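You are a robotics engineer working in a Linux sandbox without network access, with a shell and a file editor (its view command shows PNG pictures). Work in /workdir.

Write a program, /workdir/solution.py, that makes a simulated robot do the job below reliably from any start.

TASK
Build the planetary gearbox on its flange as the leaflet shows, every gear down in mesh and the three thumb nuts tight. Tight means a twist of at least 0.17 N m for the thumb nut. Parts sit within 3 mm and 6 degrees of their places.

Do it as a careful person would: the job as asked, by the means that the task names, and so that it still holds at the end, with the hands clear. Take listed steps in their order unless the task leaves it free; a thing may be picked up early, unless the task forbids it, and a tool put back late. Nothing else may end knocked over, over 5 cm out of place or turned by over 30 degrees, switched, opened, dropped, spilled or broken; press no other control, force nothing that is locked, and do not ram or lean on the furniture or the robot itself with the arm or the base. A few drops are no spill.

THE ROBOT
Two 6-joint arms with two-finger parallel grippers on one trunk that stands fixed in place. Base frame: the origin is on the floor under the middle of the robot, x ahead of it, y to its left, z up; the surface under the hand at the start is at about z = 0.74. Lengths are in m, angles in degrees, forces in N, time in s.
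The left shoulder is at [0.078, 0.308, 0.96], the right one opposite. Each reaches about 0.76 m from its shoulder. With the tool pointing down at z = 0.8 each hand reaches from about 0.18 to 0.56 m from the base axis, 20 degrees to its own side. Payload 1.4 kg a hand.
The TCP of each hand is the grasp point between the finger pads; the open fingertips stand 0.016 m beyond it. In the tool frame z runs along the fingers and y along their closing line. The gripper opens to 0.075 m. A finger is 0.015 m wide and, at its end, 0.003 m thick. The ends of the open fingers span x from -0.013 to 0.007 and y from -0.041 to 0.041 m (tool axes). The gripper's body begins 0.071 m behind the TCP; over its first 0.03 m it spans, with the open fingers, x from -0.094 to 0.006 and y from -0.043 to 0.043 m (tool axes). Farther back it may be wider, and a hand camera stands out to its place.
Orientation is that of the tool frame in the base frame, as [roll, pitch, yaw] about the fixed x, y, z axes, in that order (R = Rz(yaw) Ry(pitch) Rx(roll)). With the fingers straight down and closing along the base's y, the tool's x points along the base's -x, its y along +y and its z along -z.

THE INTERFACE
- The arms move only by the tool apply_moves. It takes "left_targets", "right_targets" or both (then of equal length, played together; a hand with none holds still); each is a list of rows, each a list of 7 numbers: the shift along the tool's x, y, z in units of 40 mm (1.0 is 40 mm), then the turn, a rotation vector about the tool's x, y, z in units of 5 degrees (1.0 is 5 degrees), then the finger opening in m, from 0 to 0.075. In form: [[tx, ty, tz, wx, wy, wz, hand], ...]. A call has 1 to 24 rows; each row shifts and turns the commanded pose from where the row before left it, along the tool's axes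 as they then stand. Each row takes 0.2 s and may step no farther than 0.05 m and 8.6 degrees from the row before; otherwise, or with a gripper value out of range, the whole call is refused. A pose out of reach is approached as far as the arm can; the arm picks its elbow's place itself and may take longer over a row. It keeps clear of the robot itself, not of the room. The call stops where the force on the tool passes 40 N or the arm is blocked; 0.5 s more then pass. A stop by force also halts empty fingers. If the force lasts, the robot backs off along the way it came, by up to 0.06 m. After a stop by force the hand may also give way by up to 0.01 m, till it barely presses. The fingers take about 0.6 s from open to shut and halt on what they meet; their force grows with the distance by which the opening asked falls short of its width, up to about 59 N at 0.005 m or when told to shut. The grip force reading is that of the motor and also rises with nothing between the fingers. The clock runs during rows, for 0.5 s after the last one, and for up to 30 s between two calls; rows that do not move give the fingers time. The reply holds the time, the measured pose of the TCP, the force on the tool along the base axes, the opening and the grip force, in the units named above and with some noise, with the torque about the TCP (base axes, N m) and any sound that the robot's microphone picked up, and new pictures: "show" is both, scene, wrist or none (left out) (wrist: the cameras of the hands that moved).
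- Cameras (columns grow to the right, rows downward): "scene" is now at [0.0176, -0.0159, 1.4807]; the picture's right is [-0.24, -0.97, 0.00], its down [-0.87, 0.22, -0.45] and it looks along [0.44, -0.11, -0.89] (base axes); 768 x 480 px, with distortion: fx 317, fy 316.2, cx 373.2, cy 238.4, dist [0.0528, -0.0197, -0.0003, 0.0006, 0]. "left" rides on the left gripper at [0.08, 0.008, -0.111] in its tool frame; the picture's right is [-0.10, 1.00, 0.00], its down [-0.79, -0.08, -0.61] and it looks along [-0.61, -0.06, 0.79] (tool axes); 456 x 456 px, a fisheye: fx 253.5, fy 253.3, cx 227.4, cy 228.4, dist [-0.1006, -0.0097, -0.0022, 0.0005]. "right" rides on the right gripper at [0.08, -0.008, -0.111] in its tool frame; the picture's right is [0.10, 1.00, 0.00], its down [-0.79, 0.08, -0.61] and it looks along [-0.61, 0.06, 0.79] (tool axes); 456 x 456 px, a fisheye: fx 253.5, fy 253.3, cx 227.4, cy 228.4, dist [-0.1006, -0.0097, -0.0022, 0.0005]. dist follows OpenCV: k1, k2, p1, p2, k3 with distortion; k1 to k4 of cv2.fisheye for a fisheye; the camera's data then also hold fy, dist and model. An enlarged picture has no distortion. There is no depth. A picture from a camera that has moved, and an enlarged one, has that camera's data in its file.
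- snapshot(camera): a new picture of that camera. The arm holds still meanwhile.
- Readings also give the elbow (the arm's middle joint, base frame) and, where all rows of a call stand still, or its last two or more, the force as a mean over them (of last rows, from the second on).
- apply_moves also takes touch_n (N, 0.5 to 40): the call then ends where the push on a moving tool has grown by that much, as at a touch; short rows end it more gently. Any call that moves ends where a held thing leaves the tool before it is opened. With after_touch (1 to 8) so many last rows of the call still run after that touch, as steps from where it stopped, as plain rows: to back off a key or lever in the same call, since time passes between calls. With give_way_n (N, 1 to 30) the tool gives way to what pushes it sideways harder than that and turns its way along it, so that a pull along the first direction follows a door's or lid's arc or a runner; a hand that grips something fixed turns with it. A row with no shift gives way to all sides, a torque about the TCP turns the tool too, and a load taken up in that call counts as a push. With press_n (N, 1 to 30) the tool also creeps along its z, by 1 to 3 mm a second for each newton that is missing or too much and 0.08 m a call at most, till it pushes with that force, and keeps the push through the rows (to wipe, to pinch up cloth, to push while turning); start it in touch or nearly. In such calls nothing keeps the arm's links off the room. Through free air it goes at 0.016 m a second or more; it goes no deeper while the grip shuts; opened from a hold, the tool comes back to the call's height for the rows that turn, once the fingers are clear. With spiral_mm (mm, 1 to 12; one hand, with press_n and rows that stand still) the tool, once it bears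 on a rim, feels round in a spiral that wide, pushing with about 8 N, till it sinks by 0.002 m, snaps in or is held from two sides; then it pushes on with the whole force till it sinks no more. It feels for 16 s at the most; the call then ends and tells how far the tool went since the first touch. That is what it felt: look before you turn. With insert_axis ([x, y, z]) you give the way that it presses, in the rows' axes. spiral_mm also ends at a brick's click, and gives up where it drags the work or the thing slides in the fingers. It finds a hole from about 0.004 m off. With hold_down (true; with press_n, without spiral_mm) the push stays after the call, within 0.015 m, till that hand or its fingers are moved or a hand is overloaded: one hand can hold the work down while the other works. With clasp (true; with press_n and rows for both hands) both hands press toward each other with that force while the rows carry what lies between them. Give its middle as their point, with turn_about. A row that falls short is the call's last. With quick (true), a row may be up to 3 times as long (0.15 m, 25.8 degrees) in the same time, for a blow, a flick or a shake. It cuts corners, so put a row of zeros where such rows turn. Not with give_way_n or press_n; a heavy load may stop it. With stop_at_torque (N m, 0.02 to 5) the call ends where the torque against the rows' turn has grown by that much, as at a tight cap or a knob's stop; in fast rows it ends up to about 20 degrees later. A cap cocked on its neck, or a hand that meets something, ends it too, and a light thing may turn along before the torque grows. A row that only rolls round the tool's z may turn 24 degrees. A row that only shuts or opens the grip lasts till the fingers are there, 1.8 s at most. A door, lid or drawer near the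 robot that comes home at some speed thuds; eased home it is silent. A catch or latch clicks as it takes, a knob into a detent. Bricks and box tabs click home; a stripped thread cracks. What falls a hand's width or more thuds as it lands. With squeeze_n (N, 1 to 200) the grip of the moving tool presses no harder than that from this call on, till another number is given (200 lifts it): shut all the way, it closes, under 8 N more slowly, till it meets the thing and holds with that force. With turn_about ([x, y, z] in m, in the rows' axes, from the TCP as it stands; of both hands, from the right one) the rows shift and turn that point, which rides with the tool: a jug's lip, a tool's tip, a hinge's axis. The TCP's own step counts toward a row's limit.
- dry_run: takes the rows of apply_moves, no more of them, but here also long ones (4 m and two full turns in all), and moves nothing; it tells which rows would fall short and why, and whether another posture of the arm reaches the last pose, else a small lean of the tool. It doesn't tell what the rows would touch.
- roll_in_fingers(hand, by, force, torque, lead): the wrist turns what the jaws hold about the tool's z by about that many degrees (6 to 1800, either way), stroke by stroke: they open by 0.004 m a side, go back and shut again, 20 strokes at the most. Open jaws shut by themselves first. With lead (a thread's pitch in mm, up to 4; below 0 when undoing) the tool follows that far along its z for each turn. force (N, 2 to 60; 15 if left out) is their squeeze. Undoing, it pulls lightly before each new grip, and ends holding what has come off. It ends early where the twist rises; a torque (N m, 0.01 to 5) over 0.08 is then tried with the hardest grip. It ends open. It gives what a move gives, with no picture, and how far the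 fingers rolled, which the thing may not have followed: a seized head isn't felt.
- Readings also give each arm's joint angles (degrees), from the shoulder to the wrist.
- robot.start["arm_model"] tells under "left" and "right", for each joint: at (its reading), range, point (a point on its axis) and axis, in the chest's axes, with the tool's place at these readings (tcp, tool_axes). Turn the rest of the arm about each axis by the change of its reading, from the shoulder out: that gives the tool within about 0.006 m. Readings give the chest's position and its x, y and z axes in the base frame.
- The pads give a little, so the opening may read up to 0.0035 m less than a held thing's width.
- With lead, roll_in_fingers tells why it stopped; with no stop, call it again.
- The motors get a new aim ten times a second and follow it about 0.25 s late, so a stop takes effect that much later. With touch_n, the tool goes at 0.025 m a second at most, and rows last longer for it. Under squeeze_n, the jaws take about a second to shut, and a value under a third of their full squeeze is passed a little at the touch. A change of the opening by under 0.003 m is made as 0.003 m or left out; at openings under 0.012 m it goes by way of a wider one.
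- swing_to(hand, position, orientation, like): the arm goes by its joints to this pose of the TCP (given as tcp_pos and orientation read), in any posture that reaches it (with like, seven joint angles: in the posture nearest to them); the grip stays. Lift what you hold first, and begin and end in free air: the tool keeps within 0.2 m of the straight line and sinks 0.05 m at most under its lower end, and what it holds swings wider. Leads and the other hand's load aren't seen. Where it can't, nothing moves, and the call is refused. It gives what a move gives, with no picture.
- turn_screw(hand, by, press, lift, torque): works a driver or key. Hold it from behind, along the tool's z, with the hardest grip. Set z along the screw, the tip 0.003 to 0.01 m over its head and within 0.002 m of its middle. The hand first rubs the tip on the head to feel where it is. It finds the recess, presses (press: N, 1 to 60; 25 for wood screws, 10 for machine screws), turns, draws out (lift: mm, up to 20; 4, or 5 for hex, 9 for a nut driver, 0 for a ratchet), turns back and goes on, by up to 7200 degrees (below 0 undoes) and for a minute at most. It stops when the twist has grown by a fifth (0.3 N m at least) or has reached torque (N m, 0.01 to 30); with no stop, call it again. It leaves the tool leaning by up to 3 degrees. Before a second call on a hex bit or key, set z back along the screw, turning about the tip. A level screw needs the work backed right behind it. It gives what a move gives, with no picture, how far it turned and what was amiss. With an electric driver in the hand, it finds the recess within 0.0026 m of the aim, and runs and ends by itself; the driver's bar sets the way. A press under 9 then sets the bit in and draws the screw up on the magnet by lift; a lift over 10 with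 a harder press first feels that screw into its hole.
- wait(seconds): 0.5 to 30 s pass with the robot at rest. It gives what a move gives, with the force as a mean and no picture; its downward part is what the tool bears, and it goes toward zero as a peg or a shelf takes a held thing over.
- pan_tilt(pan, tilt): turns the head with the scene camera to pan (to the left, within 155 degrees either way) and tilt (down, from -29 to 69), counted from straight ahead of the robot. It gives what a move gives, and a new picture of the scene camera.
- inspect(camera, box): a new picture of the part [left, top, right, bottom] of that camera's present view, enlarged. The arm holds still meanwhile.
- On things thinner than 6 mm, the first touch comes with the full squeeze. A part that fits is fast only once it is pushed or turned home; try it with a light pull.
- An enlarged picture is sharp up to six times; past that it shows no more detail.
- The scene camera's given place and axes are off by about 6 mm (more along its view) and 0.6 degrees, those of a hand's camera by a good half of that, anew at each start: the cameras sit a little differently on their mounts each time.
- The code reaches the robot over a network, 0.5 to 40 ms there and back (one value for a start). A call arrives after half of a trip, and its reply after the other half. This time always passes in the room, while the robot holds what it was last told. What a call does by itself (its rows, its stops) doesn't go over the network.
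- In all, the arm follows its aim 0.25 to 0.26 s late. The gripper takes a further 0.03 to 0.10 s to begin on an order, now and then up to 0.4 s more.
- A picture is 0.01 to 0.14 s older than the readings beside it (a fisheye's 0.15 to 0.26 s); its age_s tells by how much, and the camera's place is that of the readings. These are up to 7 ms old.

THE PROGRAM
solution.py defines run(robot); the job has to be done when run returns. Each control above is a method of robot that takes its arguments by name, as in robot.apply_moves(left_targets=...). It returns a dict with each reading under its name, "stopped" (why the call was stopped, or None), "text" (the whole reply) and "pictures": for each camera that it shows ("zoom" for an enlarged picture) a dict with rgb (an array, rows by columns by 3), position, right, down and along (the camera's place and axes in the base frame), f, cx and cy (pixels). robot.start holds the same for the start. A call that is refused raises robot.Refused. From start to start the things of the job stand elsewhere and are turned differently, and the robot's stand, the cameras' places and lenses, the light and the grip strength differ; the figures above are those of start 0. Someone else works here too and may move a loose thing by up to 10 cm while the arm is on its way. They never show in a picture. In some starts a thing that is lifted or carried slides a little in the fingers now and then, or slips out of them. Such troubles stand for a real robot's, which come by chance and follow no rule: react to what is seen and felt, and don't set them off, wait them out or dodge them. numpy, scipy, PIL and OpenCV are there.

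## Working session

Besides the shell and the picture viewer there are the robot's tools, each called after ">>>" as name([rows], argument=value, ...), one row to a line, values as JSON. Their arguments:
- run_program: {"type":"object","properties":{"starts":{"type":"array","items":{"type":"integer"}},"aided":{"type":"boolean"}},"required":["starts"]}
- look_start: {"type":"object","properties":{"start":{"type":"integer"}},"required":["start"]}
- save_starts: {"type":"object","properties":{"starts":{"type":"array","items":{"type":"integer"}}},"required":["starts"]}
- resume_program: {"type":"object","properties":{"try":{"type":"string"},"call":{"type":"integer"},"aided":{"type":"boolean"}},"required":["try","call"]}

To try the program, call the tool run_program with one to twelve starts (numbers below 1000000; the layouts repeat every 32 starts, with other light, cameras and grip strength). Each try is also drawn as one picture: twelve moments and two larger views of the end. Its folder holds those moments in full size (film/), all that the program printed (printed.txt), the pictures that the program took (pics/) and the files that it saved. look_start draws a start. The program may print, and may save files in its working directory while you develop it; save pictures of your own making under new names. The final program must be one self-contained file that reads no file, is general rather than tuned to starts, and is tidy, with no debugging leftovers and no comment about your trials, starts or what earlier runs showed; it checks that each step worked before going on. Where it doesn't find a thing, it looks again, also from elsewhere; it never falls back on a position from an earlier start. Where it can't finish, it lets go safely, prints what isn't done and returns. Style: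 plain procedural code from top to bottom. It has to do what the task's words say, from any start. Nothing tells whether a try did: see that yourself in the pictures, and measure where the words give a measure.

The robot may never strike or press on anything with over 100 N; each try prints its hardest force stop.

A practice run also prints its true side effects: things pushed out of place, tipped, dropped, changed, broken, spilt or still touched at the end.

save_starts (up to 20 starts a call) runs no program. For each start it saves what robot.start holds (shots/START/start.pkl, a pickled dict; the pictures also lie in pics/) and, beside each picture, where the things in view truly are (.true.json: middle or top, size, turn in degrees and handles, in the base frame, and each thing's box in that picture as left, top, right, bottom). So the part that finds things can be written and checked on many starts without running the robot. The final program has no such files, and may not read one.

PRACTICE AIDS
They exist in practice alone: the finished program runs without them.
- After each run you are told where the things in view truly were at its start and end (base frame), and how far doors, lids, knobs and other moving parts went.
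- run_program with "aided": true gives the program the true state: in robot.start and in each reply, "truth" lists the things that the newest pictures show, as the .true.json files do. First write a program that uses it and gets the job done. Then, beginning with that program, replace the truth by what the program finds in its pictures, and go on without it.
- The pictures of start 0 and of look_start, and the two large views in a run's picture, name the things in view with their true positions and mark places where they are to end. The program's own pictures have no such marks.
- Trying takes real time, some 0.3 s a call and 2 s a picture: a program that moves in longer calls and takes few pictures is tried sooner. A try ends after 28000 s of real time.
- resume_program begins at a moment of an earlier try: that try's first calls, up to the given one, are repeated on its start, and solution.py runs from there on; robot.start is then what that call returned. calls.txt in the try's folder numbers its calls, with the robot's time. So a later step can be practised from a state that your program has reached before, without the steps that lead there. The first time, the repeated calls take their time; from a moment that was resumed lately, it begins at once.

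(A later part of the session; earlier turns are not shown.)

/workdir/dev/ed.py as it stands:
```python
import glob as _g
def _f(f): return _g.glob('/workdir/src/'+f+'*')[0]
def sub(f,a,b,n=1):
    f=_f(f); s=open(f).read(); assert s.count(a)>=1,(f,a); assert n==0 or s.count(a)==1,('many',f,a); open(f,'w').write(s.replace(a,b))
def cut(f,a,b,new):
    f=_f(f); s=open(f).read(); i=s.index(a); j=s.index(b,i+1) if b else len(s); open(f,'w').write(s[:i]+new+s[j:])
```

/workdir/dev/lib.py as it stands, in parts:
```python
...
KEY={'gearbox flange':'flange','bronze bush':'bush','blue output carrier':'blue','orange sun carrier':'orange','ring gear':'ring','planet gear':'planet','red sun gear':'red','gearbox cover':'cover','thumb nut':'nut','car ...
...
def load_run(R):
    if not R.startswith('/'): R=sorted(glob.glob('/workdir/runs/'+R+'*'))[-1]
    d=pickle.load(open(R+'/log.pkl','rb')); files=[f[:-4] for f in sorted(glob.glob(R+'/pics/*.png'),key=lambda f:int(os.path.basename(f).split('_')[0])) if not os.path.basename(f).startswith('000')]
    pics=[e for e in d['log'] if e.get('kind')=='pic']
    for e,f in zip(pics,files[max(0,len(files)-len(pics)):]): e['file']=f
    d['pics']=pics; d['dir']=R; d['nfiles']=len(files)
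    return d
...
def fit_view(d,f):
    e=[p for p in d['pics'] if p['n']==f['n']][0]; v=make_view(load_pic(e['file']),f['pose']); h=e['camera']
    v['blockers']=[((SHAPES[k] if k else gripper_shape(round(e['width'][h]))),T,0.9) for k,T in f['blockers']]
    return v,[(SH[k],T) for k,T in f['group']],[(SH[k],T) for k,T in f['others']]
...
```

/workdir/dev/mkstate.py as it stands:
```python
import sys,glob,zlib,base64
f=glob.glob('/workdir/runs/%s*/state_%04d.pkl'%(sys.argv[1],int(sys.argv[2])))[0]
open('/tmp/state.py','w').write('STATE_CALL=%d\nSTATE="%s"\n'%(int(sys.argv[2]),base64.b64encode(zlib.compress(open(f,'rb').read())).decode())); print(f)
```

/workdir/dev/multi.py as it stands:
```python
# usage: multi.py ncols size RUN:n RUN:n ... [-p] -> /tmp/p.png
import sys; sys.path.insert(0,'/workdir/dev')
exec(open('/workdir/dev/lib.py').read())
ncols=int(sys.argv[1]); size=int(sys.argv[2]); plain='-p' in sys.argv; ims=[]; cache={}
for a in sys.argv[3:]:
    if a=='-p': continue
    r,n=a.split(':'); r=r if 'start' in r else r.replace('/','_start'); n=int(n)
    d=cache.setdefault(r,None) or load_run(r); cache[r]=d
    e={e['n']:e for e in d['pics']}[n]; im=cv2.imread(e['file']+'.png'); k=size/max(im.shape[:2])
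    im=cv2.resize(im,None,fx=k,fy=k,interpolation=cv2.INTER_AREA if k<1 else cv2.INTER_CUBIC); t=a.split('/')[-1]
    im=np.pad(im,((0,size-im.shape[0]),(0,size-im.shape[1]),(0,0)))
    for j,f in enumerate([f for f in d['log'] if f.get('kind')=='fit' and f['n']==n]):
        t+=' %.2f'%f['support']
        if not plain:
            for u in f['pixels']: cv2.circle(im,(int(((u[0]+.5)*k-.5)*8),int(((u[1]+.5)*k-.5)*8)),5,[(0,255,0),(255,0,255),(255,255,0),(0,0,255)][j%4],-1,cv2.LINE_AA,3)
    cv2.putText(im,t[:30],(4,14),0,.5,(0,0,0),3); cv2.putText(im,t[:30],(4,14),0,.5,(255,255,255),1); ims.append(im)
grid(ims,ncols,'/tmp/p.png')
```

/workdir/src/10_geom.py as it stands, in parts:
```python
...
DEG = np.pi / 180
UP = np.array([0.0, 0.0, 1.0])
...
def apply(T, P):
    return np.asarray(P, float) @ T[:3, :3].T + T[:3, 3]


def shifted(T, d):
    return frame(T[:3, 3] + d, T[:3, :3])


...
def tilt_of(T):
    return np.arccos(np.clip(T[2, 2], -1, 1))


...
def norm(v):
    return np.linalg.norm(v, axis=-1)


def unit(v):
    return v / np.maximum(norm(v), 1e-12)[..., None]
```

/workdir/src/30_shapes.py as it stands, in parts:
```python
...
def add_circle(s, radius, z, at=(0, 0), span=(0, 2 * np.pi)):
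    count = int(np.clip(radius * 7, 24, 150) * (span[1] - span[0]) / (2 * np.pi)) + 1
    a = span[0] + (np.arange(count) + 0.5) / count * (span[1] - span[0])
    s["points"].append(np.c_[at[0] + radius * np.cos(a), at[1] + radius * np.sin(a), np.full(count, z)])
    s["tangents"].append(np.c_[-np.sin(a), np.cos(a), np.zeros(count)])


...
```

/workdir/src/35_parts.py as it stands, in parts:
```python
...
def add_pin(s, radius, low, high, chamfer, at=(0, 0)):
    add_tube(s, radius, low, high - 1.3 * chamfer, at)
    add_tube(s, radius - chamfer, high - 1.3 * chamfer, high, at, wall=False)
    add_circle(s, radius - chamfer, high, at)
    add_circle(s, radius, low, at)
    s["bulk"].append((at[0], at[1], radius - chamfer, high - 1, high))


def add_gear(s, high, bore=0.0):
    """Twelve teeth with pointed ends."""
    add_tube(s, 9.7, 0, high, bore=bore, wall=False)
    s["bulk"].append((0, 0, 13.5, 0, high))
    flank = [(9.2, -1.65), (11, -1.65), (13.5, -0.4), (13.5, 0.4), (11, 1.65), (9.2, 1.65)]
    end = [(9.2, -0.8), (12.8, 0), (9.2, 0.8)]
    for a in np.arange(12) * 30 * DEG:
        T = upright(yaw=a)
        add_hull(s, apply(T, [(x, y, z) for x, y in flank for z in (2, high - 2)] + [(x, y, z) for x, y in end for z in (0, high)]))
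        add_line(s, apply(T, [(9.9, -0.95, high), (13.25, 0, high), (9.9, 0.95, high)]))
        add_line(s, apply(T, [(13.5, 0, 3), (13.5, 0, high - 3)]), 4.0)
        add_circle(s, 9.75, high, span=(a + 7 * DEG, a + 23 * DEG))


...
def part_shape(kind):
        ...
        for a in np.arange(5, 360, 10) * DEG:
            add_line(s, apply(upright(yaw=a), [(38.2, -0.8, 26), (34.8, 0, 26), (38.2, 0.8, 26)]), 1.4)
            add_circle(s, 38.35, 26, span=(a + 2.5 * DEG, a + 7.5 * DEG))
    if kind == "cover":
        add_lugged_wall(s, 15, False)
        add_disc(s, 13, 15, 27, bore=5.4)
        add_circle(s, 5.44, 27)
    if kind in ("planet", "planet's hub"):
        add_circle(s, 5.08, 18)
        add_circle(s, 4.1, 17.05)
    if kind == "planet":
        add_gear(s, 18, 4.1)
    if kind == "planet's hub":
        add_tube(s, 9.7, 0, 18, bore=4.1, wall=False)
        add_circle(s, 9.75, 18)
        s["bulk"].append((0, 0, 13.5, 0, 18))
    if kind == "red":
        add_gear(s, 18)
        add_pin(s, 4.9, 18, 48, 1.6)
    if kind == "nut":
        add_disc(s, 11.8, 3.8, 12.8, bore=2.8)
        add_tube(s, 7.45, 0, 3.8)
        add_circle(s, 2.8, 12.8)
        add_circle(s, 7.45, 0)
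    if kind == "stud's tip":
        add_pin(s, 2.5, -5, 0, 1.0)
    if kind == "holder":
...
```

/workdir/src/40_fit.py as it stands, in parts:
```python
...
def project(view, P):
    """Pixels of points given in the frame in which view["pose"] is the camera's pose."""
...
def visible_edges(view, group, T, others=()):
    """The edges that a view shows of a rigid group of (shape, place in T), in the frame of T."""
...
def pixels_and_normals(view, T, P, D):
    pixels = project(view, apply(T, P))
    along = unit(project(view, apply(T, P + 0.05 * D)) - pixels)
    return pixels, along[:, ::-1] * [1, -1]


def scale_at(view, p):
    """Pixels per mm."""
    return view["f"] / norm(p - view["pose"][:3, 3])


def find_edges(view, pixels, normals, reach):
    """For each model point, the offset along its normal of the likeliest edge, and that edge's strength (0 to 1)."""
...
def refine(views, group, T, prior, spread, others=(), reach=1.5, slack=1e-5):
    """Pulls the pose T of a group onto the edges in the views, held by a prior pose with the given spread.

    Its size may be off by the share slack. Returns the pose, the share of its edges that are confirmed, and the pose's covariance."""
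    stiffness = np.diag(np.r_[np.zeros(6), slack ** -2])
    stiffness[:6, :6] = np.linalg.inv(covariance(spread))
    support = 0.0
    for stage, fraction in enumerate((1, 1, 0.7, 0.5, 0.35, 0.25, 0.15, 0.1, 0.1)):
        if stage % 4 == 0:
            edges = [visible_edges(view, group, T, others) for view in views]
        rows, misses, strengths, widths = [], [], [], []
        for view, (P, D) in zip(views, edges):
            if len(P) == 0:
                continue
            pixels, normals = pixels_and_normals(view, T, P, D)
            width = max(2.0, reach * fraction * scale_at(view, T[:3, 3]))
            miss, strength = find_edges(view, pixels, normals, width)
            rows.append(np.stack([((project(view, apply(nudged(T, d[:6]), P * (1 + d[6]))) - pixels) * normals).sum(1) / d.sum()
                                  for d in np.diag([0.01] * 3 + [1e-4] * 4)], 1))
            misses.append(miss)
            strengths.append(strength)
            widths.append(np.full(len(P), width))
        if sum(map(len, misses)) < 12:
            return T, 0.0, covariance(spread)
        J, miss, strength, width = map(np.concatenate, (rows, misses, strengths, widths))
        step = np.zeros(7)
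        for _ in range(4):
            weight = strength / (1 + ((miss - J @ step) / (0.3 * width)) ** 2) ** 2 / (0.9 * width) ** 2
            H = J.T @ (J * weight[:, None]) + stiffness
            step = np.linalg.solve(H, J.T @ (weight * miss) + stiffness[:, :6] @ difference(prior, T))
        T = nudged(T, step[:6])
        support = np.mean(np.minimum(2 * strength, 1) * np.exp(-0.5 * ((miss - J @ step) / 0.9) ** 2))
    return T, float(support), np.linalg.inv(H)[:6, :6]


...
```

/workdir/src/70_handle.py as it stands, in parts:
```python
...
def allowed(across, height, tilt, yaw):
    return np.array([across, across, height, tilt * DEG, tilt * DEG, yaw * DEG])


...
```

```bash
cd /workdir && awk '$1>1380 && $1<1900' runs/023_start9/log.txt | grep -E 'BUILD|FIT|hold|carrier|dipped|SEATED|SHIFT|SETB' | cut -c1-150 | head -70
```

```text
1382.3 p231    dipped -2.60 [-0.78  0.13 13.4  -0.59  0.23 -0.59]
1385.8 p231 FIT planet left 0.40 of 16.00
1392.9 p232    carrier 0.74 [ 0.02  0.47  0.04 -0.05 -0.02  0.2 ]
1392.9 p232 SEATED planet sup 0.75 [-0.12 -0.08  0.87  0.66 -0.46  0.92]
1398.8 p233 BUILD 11 red right [ 553.44 -342.89] lean 8.00 twist -4.16
1410.5 p235 hold red sup 0.68 change [ 0.04 -0.09 -0.35 -0.08 -0.17 -0.32] tilt 0.55
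1416.5 p236 hold red sup 0.68 change [ 0.17  0.15  0.37  0.62 -0.83  2.42] tilt 1.14
1416.5 p237    carrier 0.76 [-0.1   0.19  0.08 -0.02 -0.02  0.19]
1422.5 p238 hold red sup 0.69 change [-0.16 -0.07  0.41  0.13 -0.35  0.12] tilt 1.29
1422.5 p239    carrier 0.77 [-0.05 -0.15  0.13 -0.07 -0.01 -0.28]
1428.6 p240 hold red sup 0.70 change [-0.1  -0.06  0.34  0.07 -0.35  0.34] tilt 1.83
1428.6 p241    carrier 0.76 [-0.01 -0.03  0.14 -0.1   0.04  0.01]
1434.6 p242 hold red sup 0.70 change [-0.18 -0.04  0.27  0.05 -0.1   0.42] tilt 1.93
1434.6 p243    carrier 0.78 [ 0.01  0.01  0.13 -0.09  0.03  0.03]
1437.8 p243    dipped 3.01 [ 0.97  0.34 21.05  0.35 -1.46  0.12]
1447.5 p243 FIT red left 21.39 of 18.00
1450.9 p244 hold red sup 0.71 change [ 0.17 -0.03 -0.05 -0.07 -0.15 -1.29] tilt 0.12
1450.9 p245    carrier 0.79 [ 0.03  0.02  0.15 -0.13  0.05  0.05]
1460.4 p246 hold red sup 0.70 change [-0.02 -0.    0.06  0.02 -0.04  0.43] tilt 0.64
1460.4 p247    carrier 0.78 [ 0.02  0.    0.15 -0.13  0.05  0.09]
1463.6 p247    dipped -4.88 [-3.56 -2.48 13.1  -0.12  1.55 -0.73]
1489.5 p247 FIT red left 3.18 of 18.00
1493.5 p248 hold red sup 0.69 change [-0.03  0.02  0.08  0.07 -0.07  0.34] tilt 0.26
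1493.5 p249    carrier 0.76 [ 0.82  0.46  0.05 -0.04 -0.04  0.43]
1500.3 p250 hold red sup 0.68 change [-0.04 -0.01  0.09  0.04 -0.06  0.28] tilt 0.72
1500.3 p251    carrier 0.76 [-0.   -0.4   0.16 -0.01 -0.11 -0.18]
1503.1 p251    dipped -4.21 [-2.95 -1.34 13.78 -0.04  1.43  1.1 ]
1527.2 p251 FIT red left 3.36 of 18.00
1531.2 p252 hold red sup 0.71 change [-0.07  0.01  0.06  0.04  0.02  1.12] tilt 0.07
1531.2 p253    carrier 0.75 [ 0.01 -0.11  0.13  0.01 -0.04 -0.12]
1536.7 p253    dipped -4.51 [-2.34 -1.59 13.49 -0.48  1.28  0.15]
1560.7 p253 FIT red left 3.72 of 18.00
1564.7 p254 hold red sup 0.69 change [ 0.12 -0.06  0.02 -0.07 -0.19 -0.85] tilt 0.25
1564.7 p255    carrier 0.78 [ 0.45 -0.28  0.12 -0.26 -0.13 -0.58]
1571.5 p256 hold red sup 0.69 change [-0.15  0.05  0.05  0.09  0.13  1.39] tilt 0.74
1571.5 p257    carrier 0.81 [-0.06  0.11  0.16 -0.16 -0.06  0.29]
1575.3 p257    dipped -5.07 [-3.61 -1.33 12.94 -0.33  1.72  0.42]
1599.4 p257 FIT red left 3.64 of 18.00
1603.4 p258 hold red sup 0.70 change [-0.08 -0.    0.1   0.04 -0.02  0.21] tilt 0.21
1603.4 p259    carrier 0.76 [ 0.05  0.01  0.18 -0.04 -0.02 -0.7 ]
1607.3 p260 hold red sup 0.71 change [ 0.12 -0.03  0.07 -0.09 -0.14 -1.28] tilt 0.77
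1607.3 p261    carrier 0.77 [ 0.02  0.3   0.11 -0.1  -0.05  0.04]
1614.4 p262 hold red sup 0.74 change [ 0.03 -0.01 -0.12  0.04  0.02  0.27] tilt 0.28
1614.4 p263    carrier 0.75 [ 0.   -0.2   0.14  0.1  -0.06 -0.08]
1617.1 p263    dipped -3.70 [-3.22 -0.44 14.3  -0.31  1.21 -0.46]
1641.1 p263 FIT red left 3.55 of 18.00
1645.1 p264 hold red sup 0.70 change [ 0.05 -0.02  0.01 -0.01 -0.07  0.03] tilt 0.29
1645.1 p265    carrier 0.75 [ 0.03  0.06  0.17 -0.03 -0.04 -0.24]
1655.1 p266 hold red sup 0.70 change [-0.09  0.02  0.09  0.05  0.02  0.9 ] tilt 0.12
1655.1 p267    carrier 0.76 [ 0.02  0.03  0.16  0.02 -0.03 -0.03]
1659.9 p267    dipped -2.78 [-3.04 -1.1  15.22 -0.35  1.29  0.89]
1685.8 p267 FIT red left 3.91 of 18.00
1689.8 p267 SETBACK the red would not go in ['run', 'do_next_piece', 'build_next', 'fit_in']
1693.7 p268 hold red sup 0.70 change [-0.01  0.07 -0.14  0.04  0.17  0.55] tilt 0.15
1700.5 p269 hold red sup 0.78 change [ 0.48  0.38 -1.14 -0.62  0.45 -1.61] tilt 1.18
1720.6 p277 survey holder 0 [0.87]
1732.1 p278 BUILD 11 red right [371.09 -11.25] lean 0.00 twist -8.67
1745.2 p280 hold red sup 0.74 change [-0.51 -0.42  1.3   0.35 -0.14 -0.01] tilt 0.13
1750.8 p281 hold red sup 0.67 change [-0.26 -0.25  0.37 -0.34  0.38 -0.1 ] tilt 0.58
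1750.8 p282    carrier 0.76 [-0.09  0.59  0.07 -0.05  0.   -0.14]
1756.6 p283 hold red sup 0.69 change [-0.04 -0.02  0.09 -0.02 -0.04  0.25] tilt 0.52
1756.6 p284    carrier 0.76 [-0.   -0.44  0.13 -0.04 -0.11 -0.12]
1762.6 p284    dipped -2.34 [-1.06 -0.01 15.67 -0.42 -0.07  0.29]
1766.1 p284 FIT red left -0.29 of 18.00
1773.0 p285    carrier 0.76 [ 0.03  0.04  0.14  0.1  -0.26  0.24]
1773.0 p285 SEATED red sup 0.78 [-0.03 -0.24  0.14  0.48 -0.13  0.63]
1779.8 p286 BUILD 12 cover right [ 427.87 -362.64] lean 0.00 twist -26.20
1793.5 p288 hold cover sup 0.86 change [-0.59 -0.4  -0.59 -0.49  0.14 -0.54] tilt 0.49
1799.5 p289 hold cover sup 0.85 change [-0.02  0.03  0.05  0.1   0.07  0.04] tilt 0.32
1799.5 p290    carrier 0.73 [-0.    0.13  0.08  0.03 -0.2   0.2 ]
```

```bash
cd /workdir && grep -E 'SPOT|DRAW|SHIFT' runs/023_start1/log.txt | head -8; python3 dev/multi.py 3 520 023/1:34 023/1:35 023/1:38 -p
```

```text
 113.7 p23  SPOT [410. 120. 740.]
 129.4 p24  SHIFT cover left [408.79 102.59] to [400. 562.] lean 0.00
 160.8 p28  DRAW left [606.49  35.52] to [410. 120.] lean 28.00
 298.1 p51  SHIFT blue left [653.18 153.59] to [386. 310.] lean 36.00
 567.5 p92  SHIFT planet left [616.29 250.49] to [484. 310.] lean 28.00
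 668.8 p107 SHIFT orange right [ 535.25 -323.1 ] to [372.   2.] lean 10.00
 771.2 p120 SHIFT ring right [ 636.58 -135.31] to [456. -12.] lean 28.00
 931.2 p142 SHIFT planet right [ 445.86 -274.78] to [372.   2.] lean 0.00
```

View /tmp/p.png

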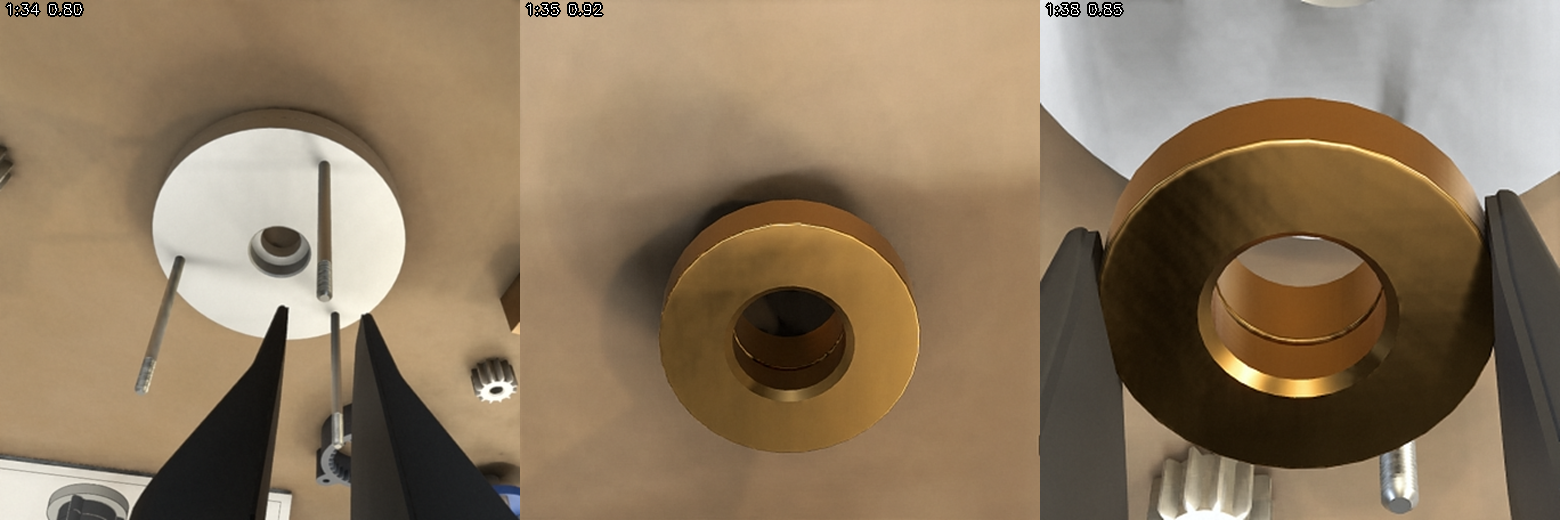

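```bash
cd /workdir && sed -i "s#R=sorted(glob.glob('/workdir/runs/'+R+'\*'))\[-1\]#R=sorted(glob.glob('/workdir/runs/'+R+'*'))[0]#" dev/lib.py && sed -i "s#glob.glob('/workdir/runs/%s\*/state#sorted(glob.glob('/workdir/runs/%s/state#; s#int(sys.argv\[2\])))\[0\]#int(sys.argv[2]))))[0]#" dev/mkstate.py && cat dev/mkstate.py | head -2; python3 dev/multi.py 3 440 023/1:34 023/1:35 023/1:38 -p
```

```text
import sys,glob,zlib,base64
f=sorted(glob.glob('/workdir/runs/%s/state_%04d.pkl'%(sys.argv[1],int(sys.argv[2]))))[0]
```

View /tmp/p.png

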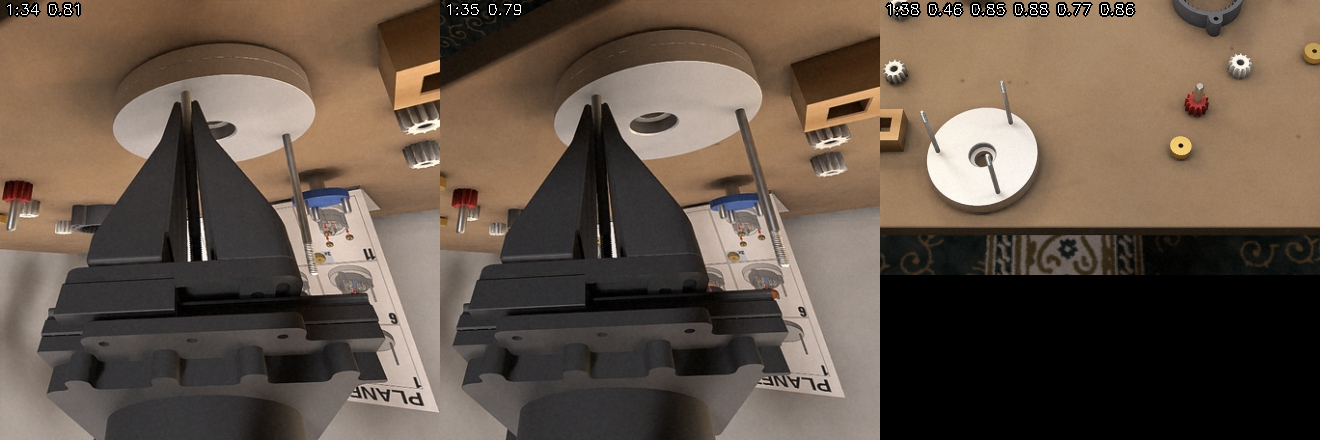

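```bash
cd /workdir && cat > dev/herr.py <<'E'
import sys,re; sys.path.insert(0,'/workdir/dev')
exec(open('/workdir/dev/lib.py').read())
MID={'bush':8.8,'blue':23,'orange':20,'ring':13,'planet':9,'red':24,'cover':13.5,'nut':6.4}
rows={}
for R in sorted(glob.glob('/workdir/runs/%s'%sys.argv[1]),key=lambda r:int(r.split('start')[1])):
    d=load_run(R); p={e['n']:e for e in d['pics']}; F=[f for f in d['log'] if f.get('kind')=='fit']
    for f,g in zip(F,F[1:]):
        if f['note']=='hold' and g['group'][0][0]=='flange' and g['n']==f['n']+1:
            k=f['group'][0][0]; tr=[np.array(t['centre'])*1000 for t in p[f['n']]['truth'] or [] if KEY.get(t['name'])==k]
            if not tr: continue
            c=apply(f['T'],UP*MID[k]); t=min(tr,key=lambda t:norm(t-c))
            err=(c[2]-g['T'][2,3])-(t[2]-740)
            rows.setdefault(k,[]).append(err)
            if len(sys.argv)>2 and k==sys.argv[2]: print(os.path.basename(R),f['n'],'err %.1f'%err,'flange z %.1f'%g['T'][2,3],'sup %.2f %.2f'%(f['support'],g['support']))
for k,v in rows.items(): print(k,len(v),np.percentile(v,[0,10,50,90,100]))
E
python3 dev/herr.py '023_start*'; python3 dev/herr.py 023_start9 red | head -20; python3 dev/multi.py 3 440 023/9:242 023/9:243 023/9:283
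```

```text
bush 34 [-0.69 -0.58 -0.02  0.53  0.84]
blue 32 [-0.7  -0.39  0.16  0.74  1.3 ]
ring 65 [-0.39 -0.05  0.45  1.09  2.08]
planet 212 [0.06 0.42 0.99 1.95 2.93]
orange 34 [-0.32 -0.19  0.56  0.84  1.  ]
red 55 [-0.99  1.09  1.65  3.25  3.87]
cover 28 [-0.45 -0.34  0.02  0.4   0.77]
nut 56 [ -0.68  -0.28   0.61  29.88 123.91]
023_start9 236 err 2.7 flange z 739.9 sup 0.68 0.75
023_start9 238 err 3.0 flange z 739.9 sup 0.69 0.74
023_start9 240 err 3.4 flange z 739.8 sup 0.70 0.74
023_start9 242 err 2.8 flange z 739.8 sup 0.70 0.74
023_start9 244 err 3.1 flange z 739.7 sup 0.71 0.75
023_start9 246 err 3.2 flange z 740.1 sup 0.70 0.75
023_start9 248 err 2.5 flange z 740.6 sup 0.69 0.65
023_start9 250 err 3.2 flange z 739.7 sup 0.68 0.69
023_start9 252 err 3.3 flange z 739.7 sup 0.71 0.67
023_start9 254 err 3.9 flange z 740.1 sup 0.69 0.67
023_start9 256 err 3.1 flange z 739.9 sup 0.69 0.67
023_start9 258 err 3.7 flange z 739.8 sup 0.70 0.67
023_start9 260 err 2.8 flange z 740.6 sup 0.71 0.67
023_start9 262 err 3.6 flange z 739.9 sup 0.74 0.69
023_start9 264 err 3.8 flange z 739.8 sup 0.70 0.67
023_start9 266 err 3.1 flange z 739.8 sup 0.70 0.67
023_start9 281 err -1.0 flange z 740.5 sup 0.67 0.68
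023_start9 283 err 0.3 flange z 739.5 sup 0.69 0.67
bush 4 [-0.66 -0.66 -0.38 -0.04 -0.02]
blue 2 [-0.13 -0.12 -0.09 -0.06 -0.05]
```

View /tmp/p.png

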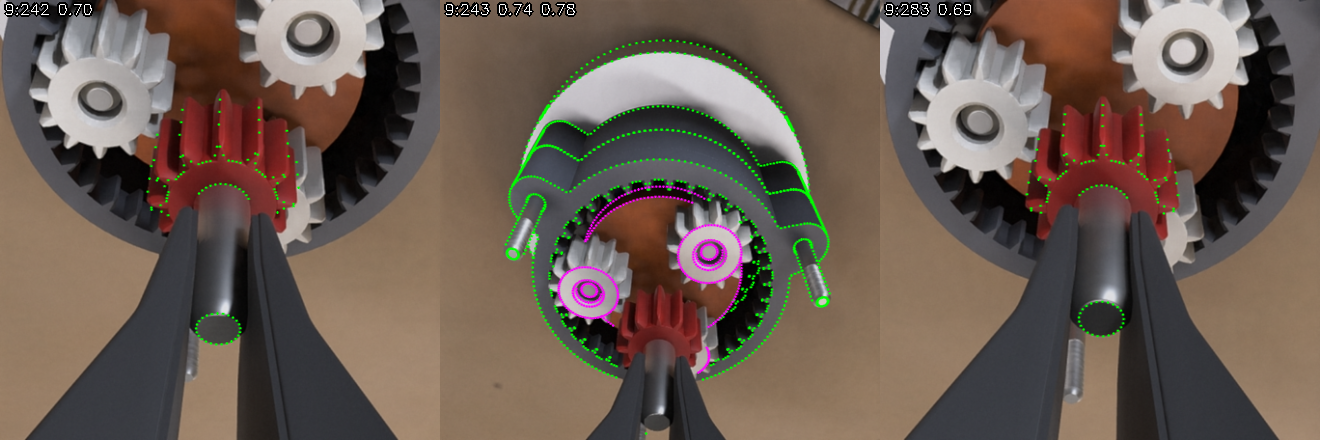

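```bash
cd /workdir && cat > dev/dims.py <<'E'
import sys,re; sys.path.insert(0,'/workdir/dev')
exec(open('/workdir/dev/lib.py').read())
MID={'bush':8.8,'blue':23,'orange':20,'ring':13,'planet':9,'red':24,'cover':13.5,'nut':6.4}
kind=sys.argv[1]; res={}; errs=[]
for R in sorted(glob.glob('/workdir/runs/023_start*'),key=lambda r:int(r.split('start')[1])):
    d=load_run(R); p={e['n']:e for e in d['pics']}; F=[f for f in d['log'] if f.get('kind')=='fit']
    pairs=[(f,g) for f,g in zip(F,F[1:]) if f['note']=='hold' and g['group'][0][0]=='flange' and g['n']==f['n']+1 and f['group'][0][0]==kind]
    for f,g in pairs[::max(1,len(pairs)//4)]:
        tr=[np.array(t['centre'])*1000 for t in p[f['n']]['truth'] or [] if KEY.get(t['name'])==kind]
        if not tr: continue
        c=apply(f['T'],UP*MID[kind]); t=min(tr,key=lambda t:norm(t-c)); err=(c[2]-g['T'][2,3])-(t[2]-740)
        if abs(err)>6: continue
        v,gr,o=fit_view(d,f); s=v['pose'][:3,3]-c; T0=shifted(f['T'],-s/s[2]*err)
        T=T0
        for _ in range(2): T,sup,_=refine([v],gr,T,T,allowed(2,2,2,4),o,1.0)
        errs.append((T[2,3]-T0[2,3],sup,tilt_of(T)/DEG))
        T,sup,_=refine([v],gr,T0,T0,allowed(2,.01,2,4),o,1.0)
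        P,D=visible_edges(v,gr,T,o); px,nn=pixels_and_normals(v,T,P,D); miss,st=find_edges(v,px,nn,3.0)
        rad=unit(P*[1,1,0]); dr=((project(v,apply(T,P+.01*rad))-px)*nn).sum(1)/.01; dz=((project(v,apply(T,P+.01*UP))-px)*nn).sum(1)/.01
        for k in range(len(P)):
            vert=abs(D[k,2])>.9; r=norm(P[k,:2]); circ=abs(D[k]@rad[k])<.05
            key=('wall',round(r,1)) if vert else ('circle',round(r,2),round(P[k,2],1)) if circ else ('line',round(r,0),round(P[k,2],1))
            res.setdefault(key,[]).append((dr[k],dz[k],miss[k],st[k]))
print('free fit z err, sup, tilt pct',np.percentile(errs,[5,50,95],axis=0).T.tolist())
for k,x in sorted(res.items()):
    x=np.array(x); w=x[:,3].copy()
    for _ in range(5):
        A=x[:,:2]*w[:,None]; s=np.linalg.solve(A.T@x[:,:2]+np.eye(2)*20,A.T@x[:,2]); w=x[:,3]/(1+((x[:,2]-x[:,:2]@s)/.8)**2)
    print(k,len(x),'dr %.2f dz %.2f'%tuple(s),'strength %.2f'%x[:,3].mean())
E
(python3 dev/dims.py planet > /tmp/a.txt &  python3 dev/dims.py red > /tmp/b.txt; wait); cat /tmp/a.txt /tmp/b.txt
```

```text
free fit z err, sup, tilt pct [[0.30404649554903357, 0.818871833565538, 1.4840658355865115], [0.558888079357483, 0.612680821064691, 0.6741118825351784], [0.20228909139016374, 0.7962815413554514, 1.6364016970438582]]
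('circle', np.float64(4.1), np.float64(17.0)) 467 dr 0.16 dz -0.02 strength 0.76
('circle', np.float64(4.1), np.float64(17.1)) 463 dr 0.14 dz -0.02 strength 0.74
('circle', np.float64(5.08), np.float64(18.0)) 2153 dr 0.13 dz 0.11 strength 0.80
('circle', np.float64(9.75), np.float64(18.0)) 2872 dr 0.03 dz -0.01 strength 0.86
('line', np.float64(11.0), np.float64(18.0)) 1438 dr -0.09 dz 0.01 strength 0.81
('line', np.float64(12.0), np.float64(18.0)) 956 dr 0.03 dz -0.01 strength 0.80
('wall', np.float64(13.5)) 744 dr 0.07 dz 0.00 strength 0.68
free fit z err, sup, tilt pct [[0.6146064410161273, 1.1290429023372326, 1.6434346775540232], [0.6752255856044485, 0.7556962526777903, 0.8157980722421633], [0.14660878375883526, 0.6072725876926179, 1.7024232133988757]]
('circle', np.float64(3.3), np.float64(48.0)) 1050 dr 0.09 dz 0.12 strength 0.92
('circle', np.float64(4.9), np.float64(18.0)) 592 dr 0.03 dz 0.13 strength 0.81
('circle', np.float64(9.75), np.float64(18.0)) 1129 dr 0.08 dz -0.14 strength 0.85
('line', np.float64(11.0), np.float64(18.0)) 604 dr -0.04 dz -0.02 strength 0.83
('line', np.float64(12.0), np.float64(18.0)) 657 dr 0.17 dz -0.04 strength 0.86
('wall', np.float64(4.9)) 9 dr 0.16 dz -0.00 strength 0.86
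('wall', np.float64(13.5)) 860 dr 0.06 dz 0.00 strength 0.82
```

```bash
cd /workdir && python3 - <<'E'
exec(open('dev/ed.py').read())
sub('35','''(9.9, -0.95, high), (13.25, 0, high), (9.9, 0.95, high)''','''(9.9, -0.9, high), (13.4, 0, high), (9.9, 0.9, high)''')
sub('35','''[(13.5, 0, 3), (13.5, 0, high - 3)]), 4.0)''','''[(13.55, 0, 3), (13.55, 0, high - 3)]), 4.0)''')
sub('35','''add_circle(s, 9.75, high, span''','''add_circle(s, 9.8, high, span''')
sub('35','''        add_circle(s, 5.08, 18)
        add_circle(s, 4.1, 17.05)''','''        add_circle(s, 5.2, 18.1)
        add_circle(s, 4.25, 17.05)''')
sub('35','''add_circle(s, 9.75, 18)''','''add_circle(s, 9.8, 18)''')
sub('35','''add_pin(s, 4.9, 18, 48, 1.6)''','''add_pin(s, 4.95, 18, 48.1, 1.55)''')
sub('40','''        rows, misses, strengths, widths = [], [], [], []''','''        rows, misses, strengths, widths, scales = [], [], [], [], []''')
sub('40','''            widths.append(np.full(len(P), width))
''','''            widths.append(np.full(len(P), width))
            scales.append(np.full(len(P), scale_at(view, T[:3, 3])))
''')
sub('40','''J, miss, strength, width = map(np.concatenate, (rows, misses, strengths, widths))''','''J, miss, strength, width, scale = map(np.concatenate, (rows, misses, strengths, widths, scales))''')
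sub('40','''((miss - J @ step) / 0.9) ** 2))''','''((miss - J @ step) / np.maximum(0.9, 0.19 * scale)) ** 2))''')
E
(python3 dev/dims.py planet > /tmp/a.txt &  python3 dev/dims.py red > /tmp/b.txt; wait); cat /tmp/a.txt /tmp/b.txt | sed 's/np.float64//g'; python3 - <<'E'
import sys; sys.path.insert(0,'/workdir/dev')
exec(open('/workdir/dev/lib.py').read())
rows=[]
for s in range(12):
    d=load_run('023_start%d'%s)
    for e in d['log']:
        if e.get('kind')=='move' and e['q'][2]<36*DEG and len(e['path'])>2 and np.allclose(e['path'][-1],e['path'][-2]): rows.append((s,e['t'],e['path'][-1][2]/DEG,e['q'][2]/DEG,(e['path'][-1]-e['q'])[1]/DEG))
rows=np.array(sorted(rows,key=lambda r:r[2])); print(rows[:14]); print(len(rows)); print(d['start']['arm_model']['left']['range'])
E
```

```text
free fit z err, sup, tilt pct [[-0.17805427270067753, 0.40505615963087394, 1.0336758525507148], [0.8022311390249555, 0.8385495292329417, 0.8683154984545529], [0.1473720236753577, 0.8174417834332801, 1.697991263007045]]
('circle', (5.2), (18.1)) 2212 dr 0.04 dz -0.00 strength 0.80
('circle', (9.8), (18.0)) 2872 dr 0.01 dz -0.01 strength 0.86
('line', (11.0), (18.0)) 1438 dr -0.16 dz 0.02 strength 0.82
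('line', (12.0), (18.0)) 1432 dr 0.06 dz 0.02 strength 0.82
('line', (13.0), (18.0)) 956 dr -0.12 dz -0.07 strength 0.74
('wall', (13.5)) 294 dr 0.22 dz -0.00 strength 0.66
('wall', (13.6)) 453 dr 0.20 dz -0.00 strength 0.64
free fit z err, sup, tilt pct [[0.07541946644836345, 0.43260258295140375, 1.097173330161138], [0.7123769029783384, 0.7574817843542063, 0.8321741737309178], [0.11009060664335976, 0.43685546404864684, 1.5181576912862913]]
('circle', (3.4), (48.1)) 1050 dr 0.01 dz 0.02 strength 0.93
('circle', (4.95), (18.0)) 596 dr -0.02 dz 0.16 strength 0.82
('circle', (9.8), (18.0)) 1135 dr 0.03 dz -0.10 strength 0.85
('line', (11.0), (18.0)) 593 dr -0.03 dz 0.00 strength 0.82
('line', (12.0), (18.0)) 635 dr 0.20 dz -0.01 strength 0.84
('line', (13.0), (18.0)) 660 dr -0.12 dz -0.01 strength 0.83
('wall', (5.0)) 9 dr 0.10 dz -0.00 strength 0.86
('wall', (13.5)) 254 dr 0.02 dz -0.00 strength 0.81
('wall', (13.6)) 625 dr 0.07 dz 0.00 strength 0.83
[[   9.    752.3    25.24   29.96    2.72]
 [   9.     64.4    26.24   25.88    0.94]
 [   3.    843.1    27.12   28.89    0.23]
 [  11.     38.7    27.42   30.72    2.32]
 [   9.     86.     27.9    30.99    2.48]
 [  11.    783.     28.03   28.2    -2.26]
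 [   0.    836.4    28.42   27.53    0.48]
 [   5.   1193.1    28.42   28.58    0.84]
 [   9.   1291.3    29.05   29.37    1.94]
 [   9.    325.7    30.28   33.28   -1.04]
 [   3.    579.1    30.63   31.39    0.93]
 [   0.     83.9    30.66   31.71    1.22]
 [  10.     86.7    30.83   31.72    1.05]
 [   7.    783.5    30.91   33.78    1.9 ]]
36
[[-148.0, 173.0], [-88.0, 118.0], [0.0, 0.0], [2.0, 175.0], [-88.0, 88.0], [2.0, 178.0], [-118.0, 118.0]]
```

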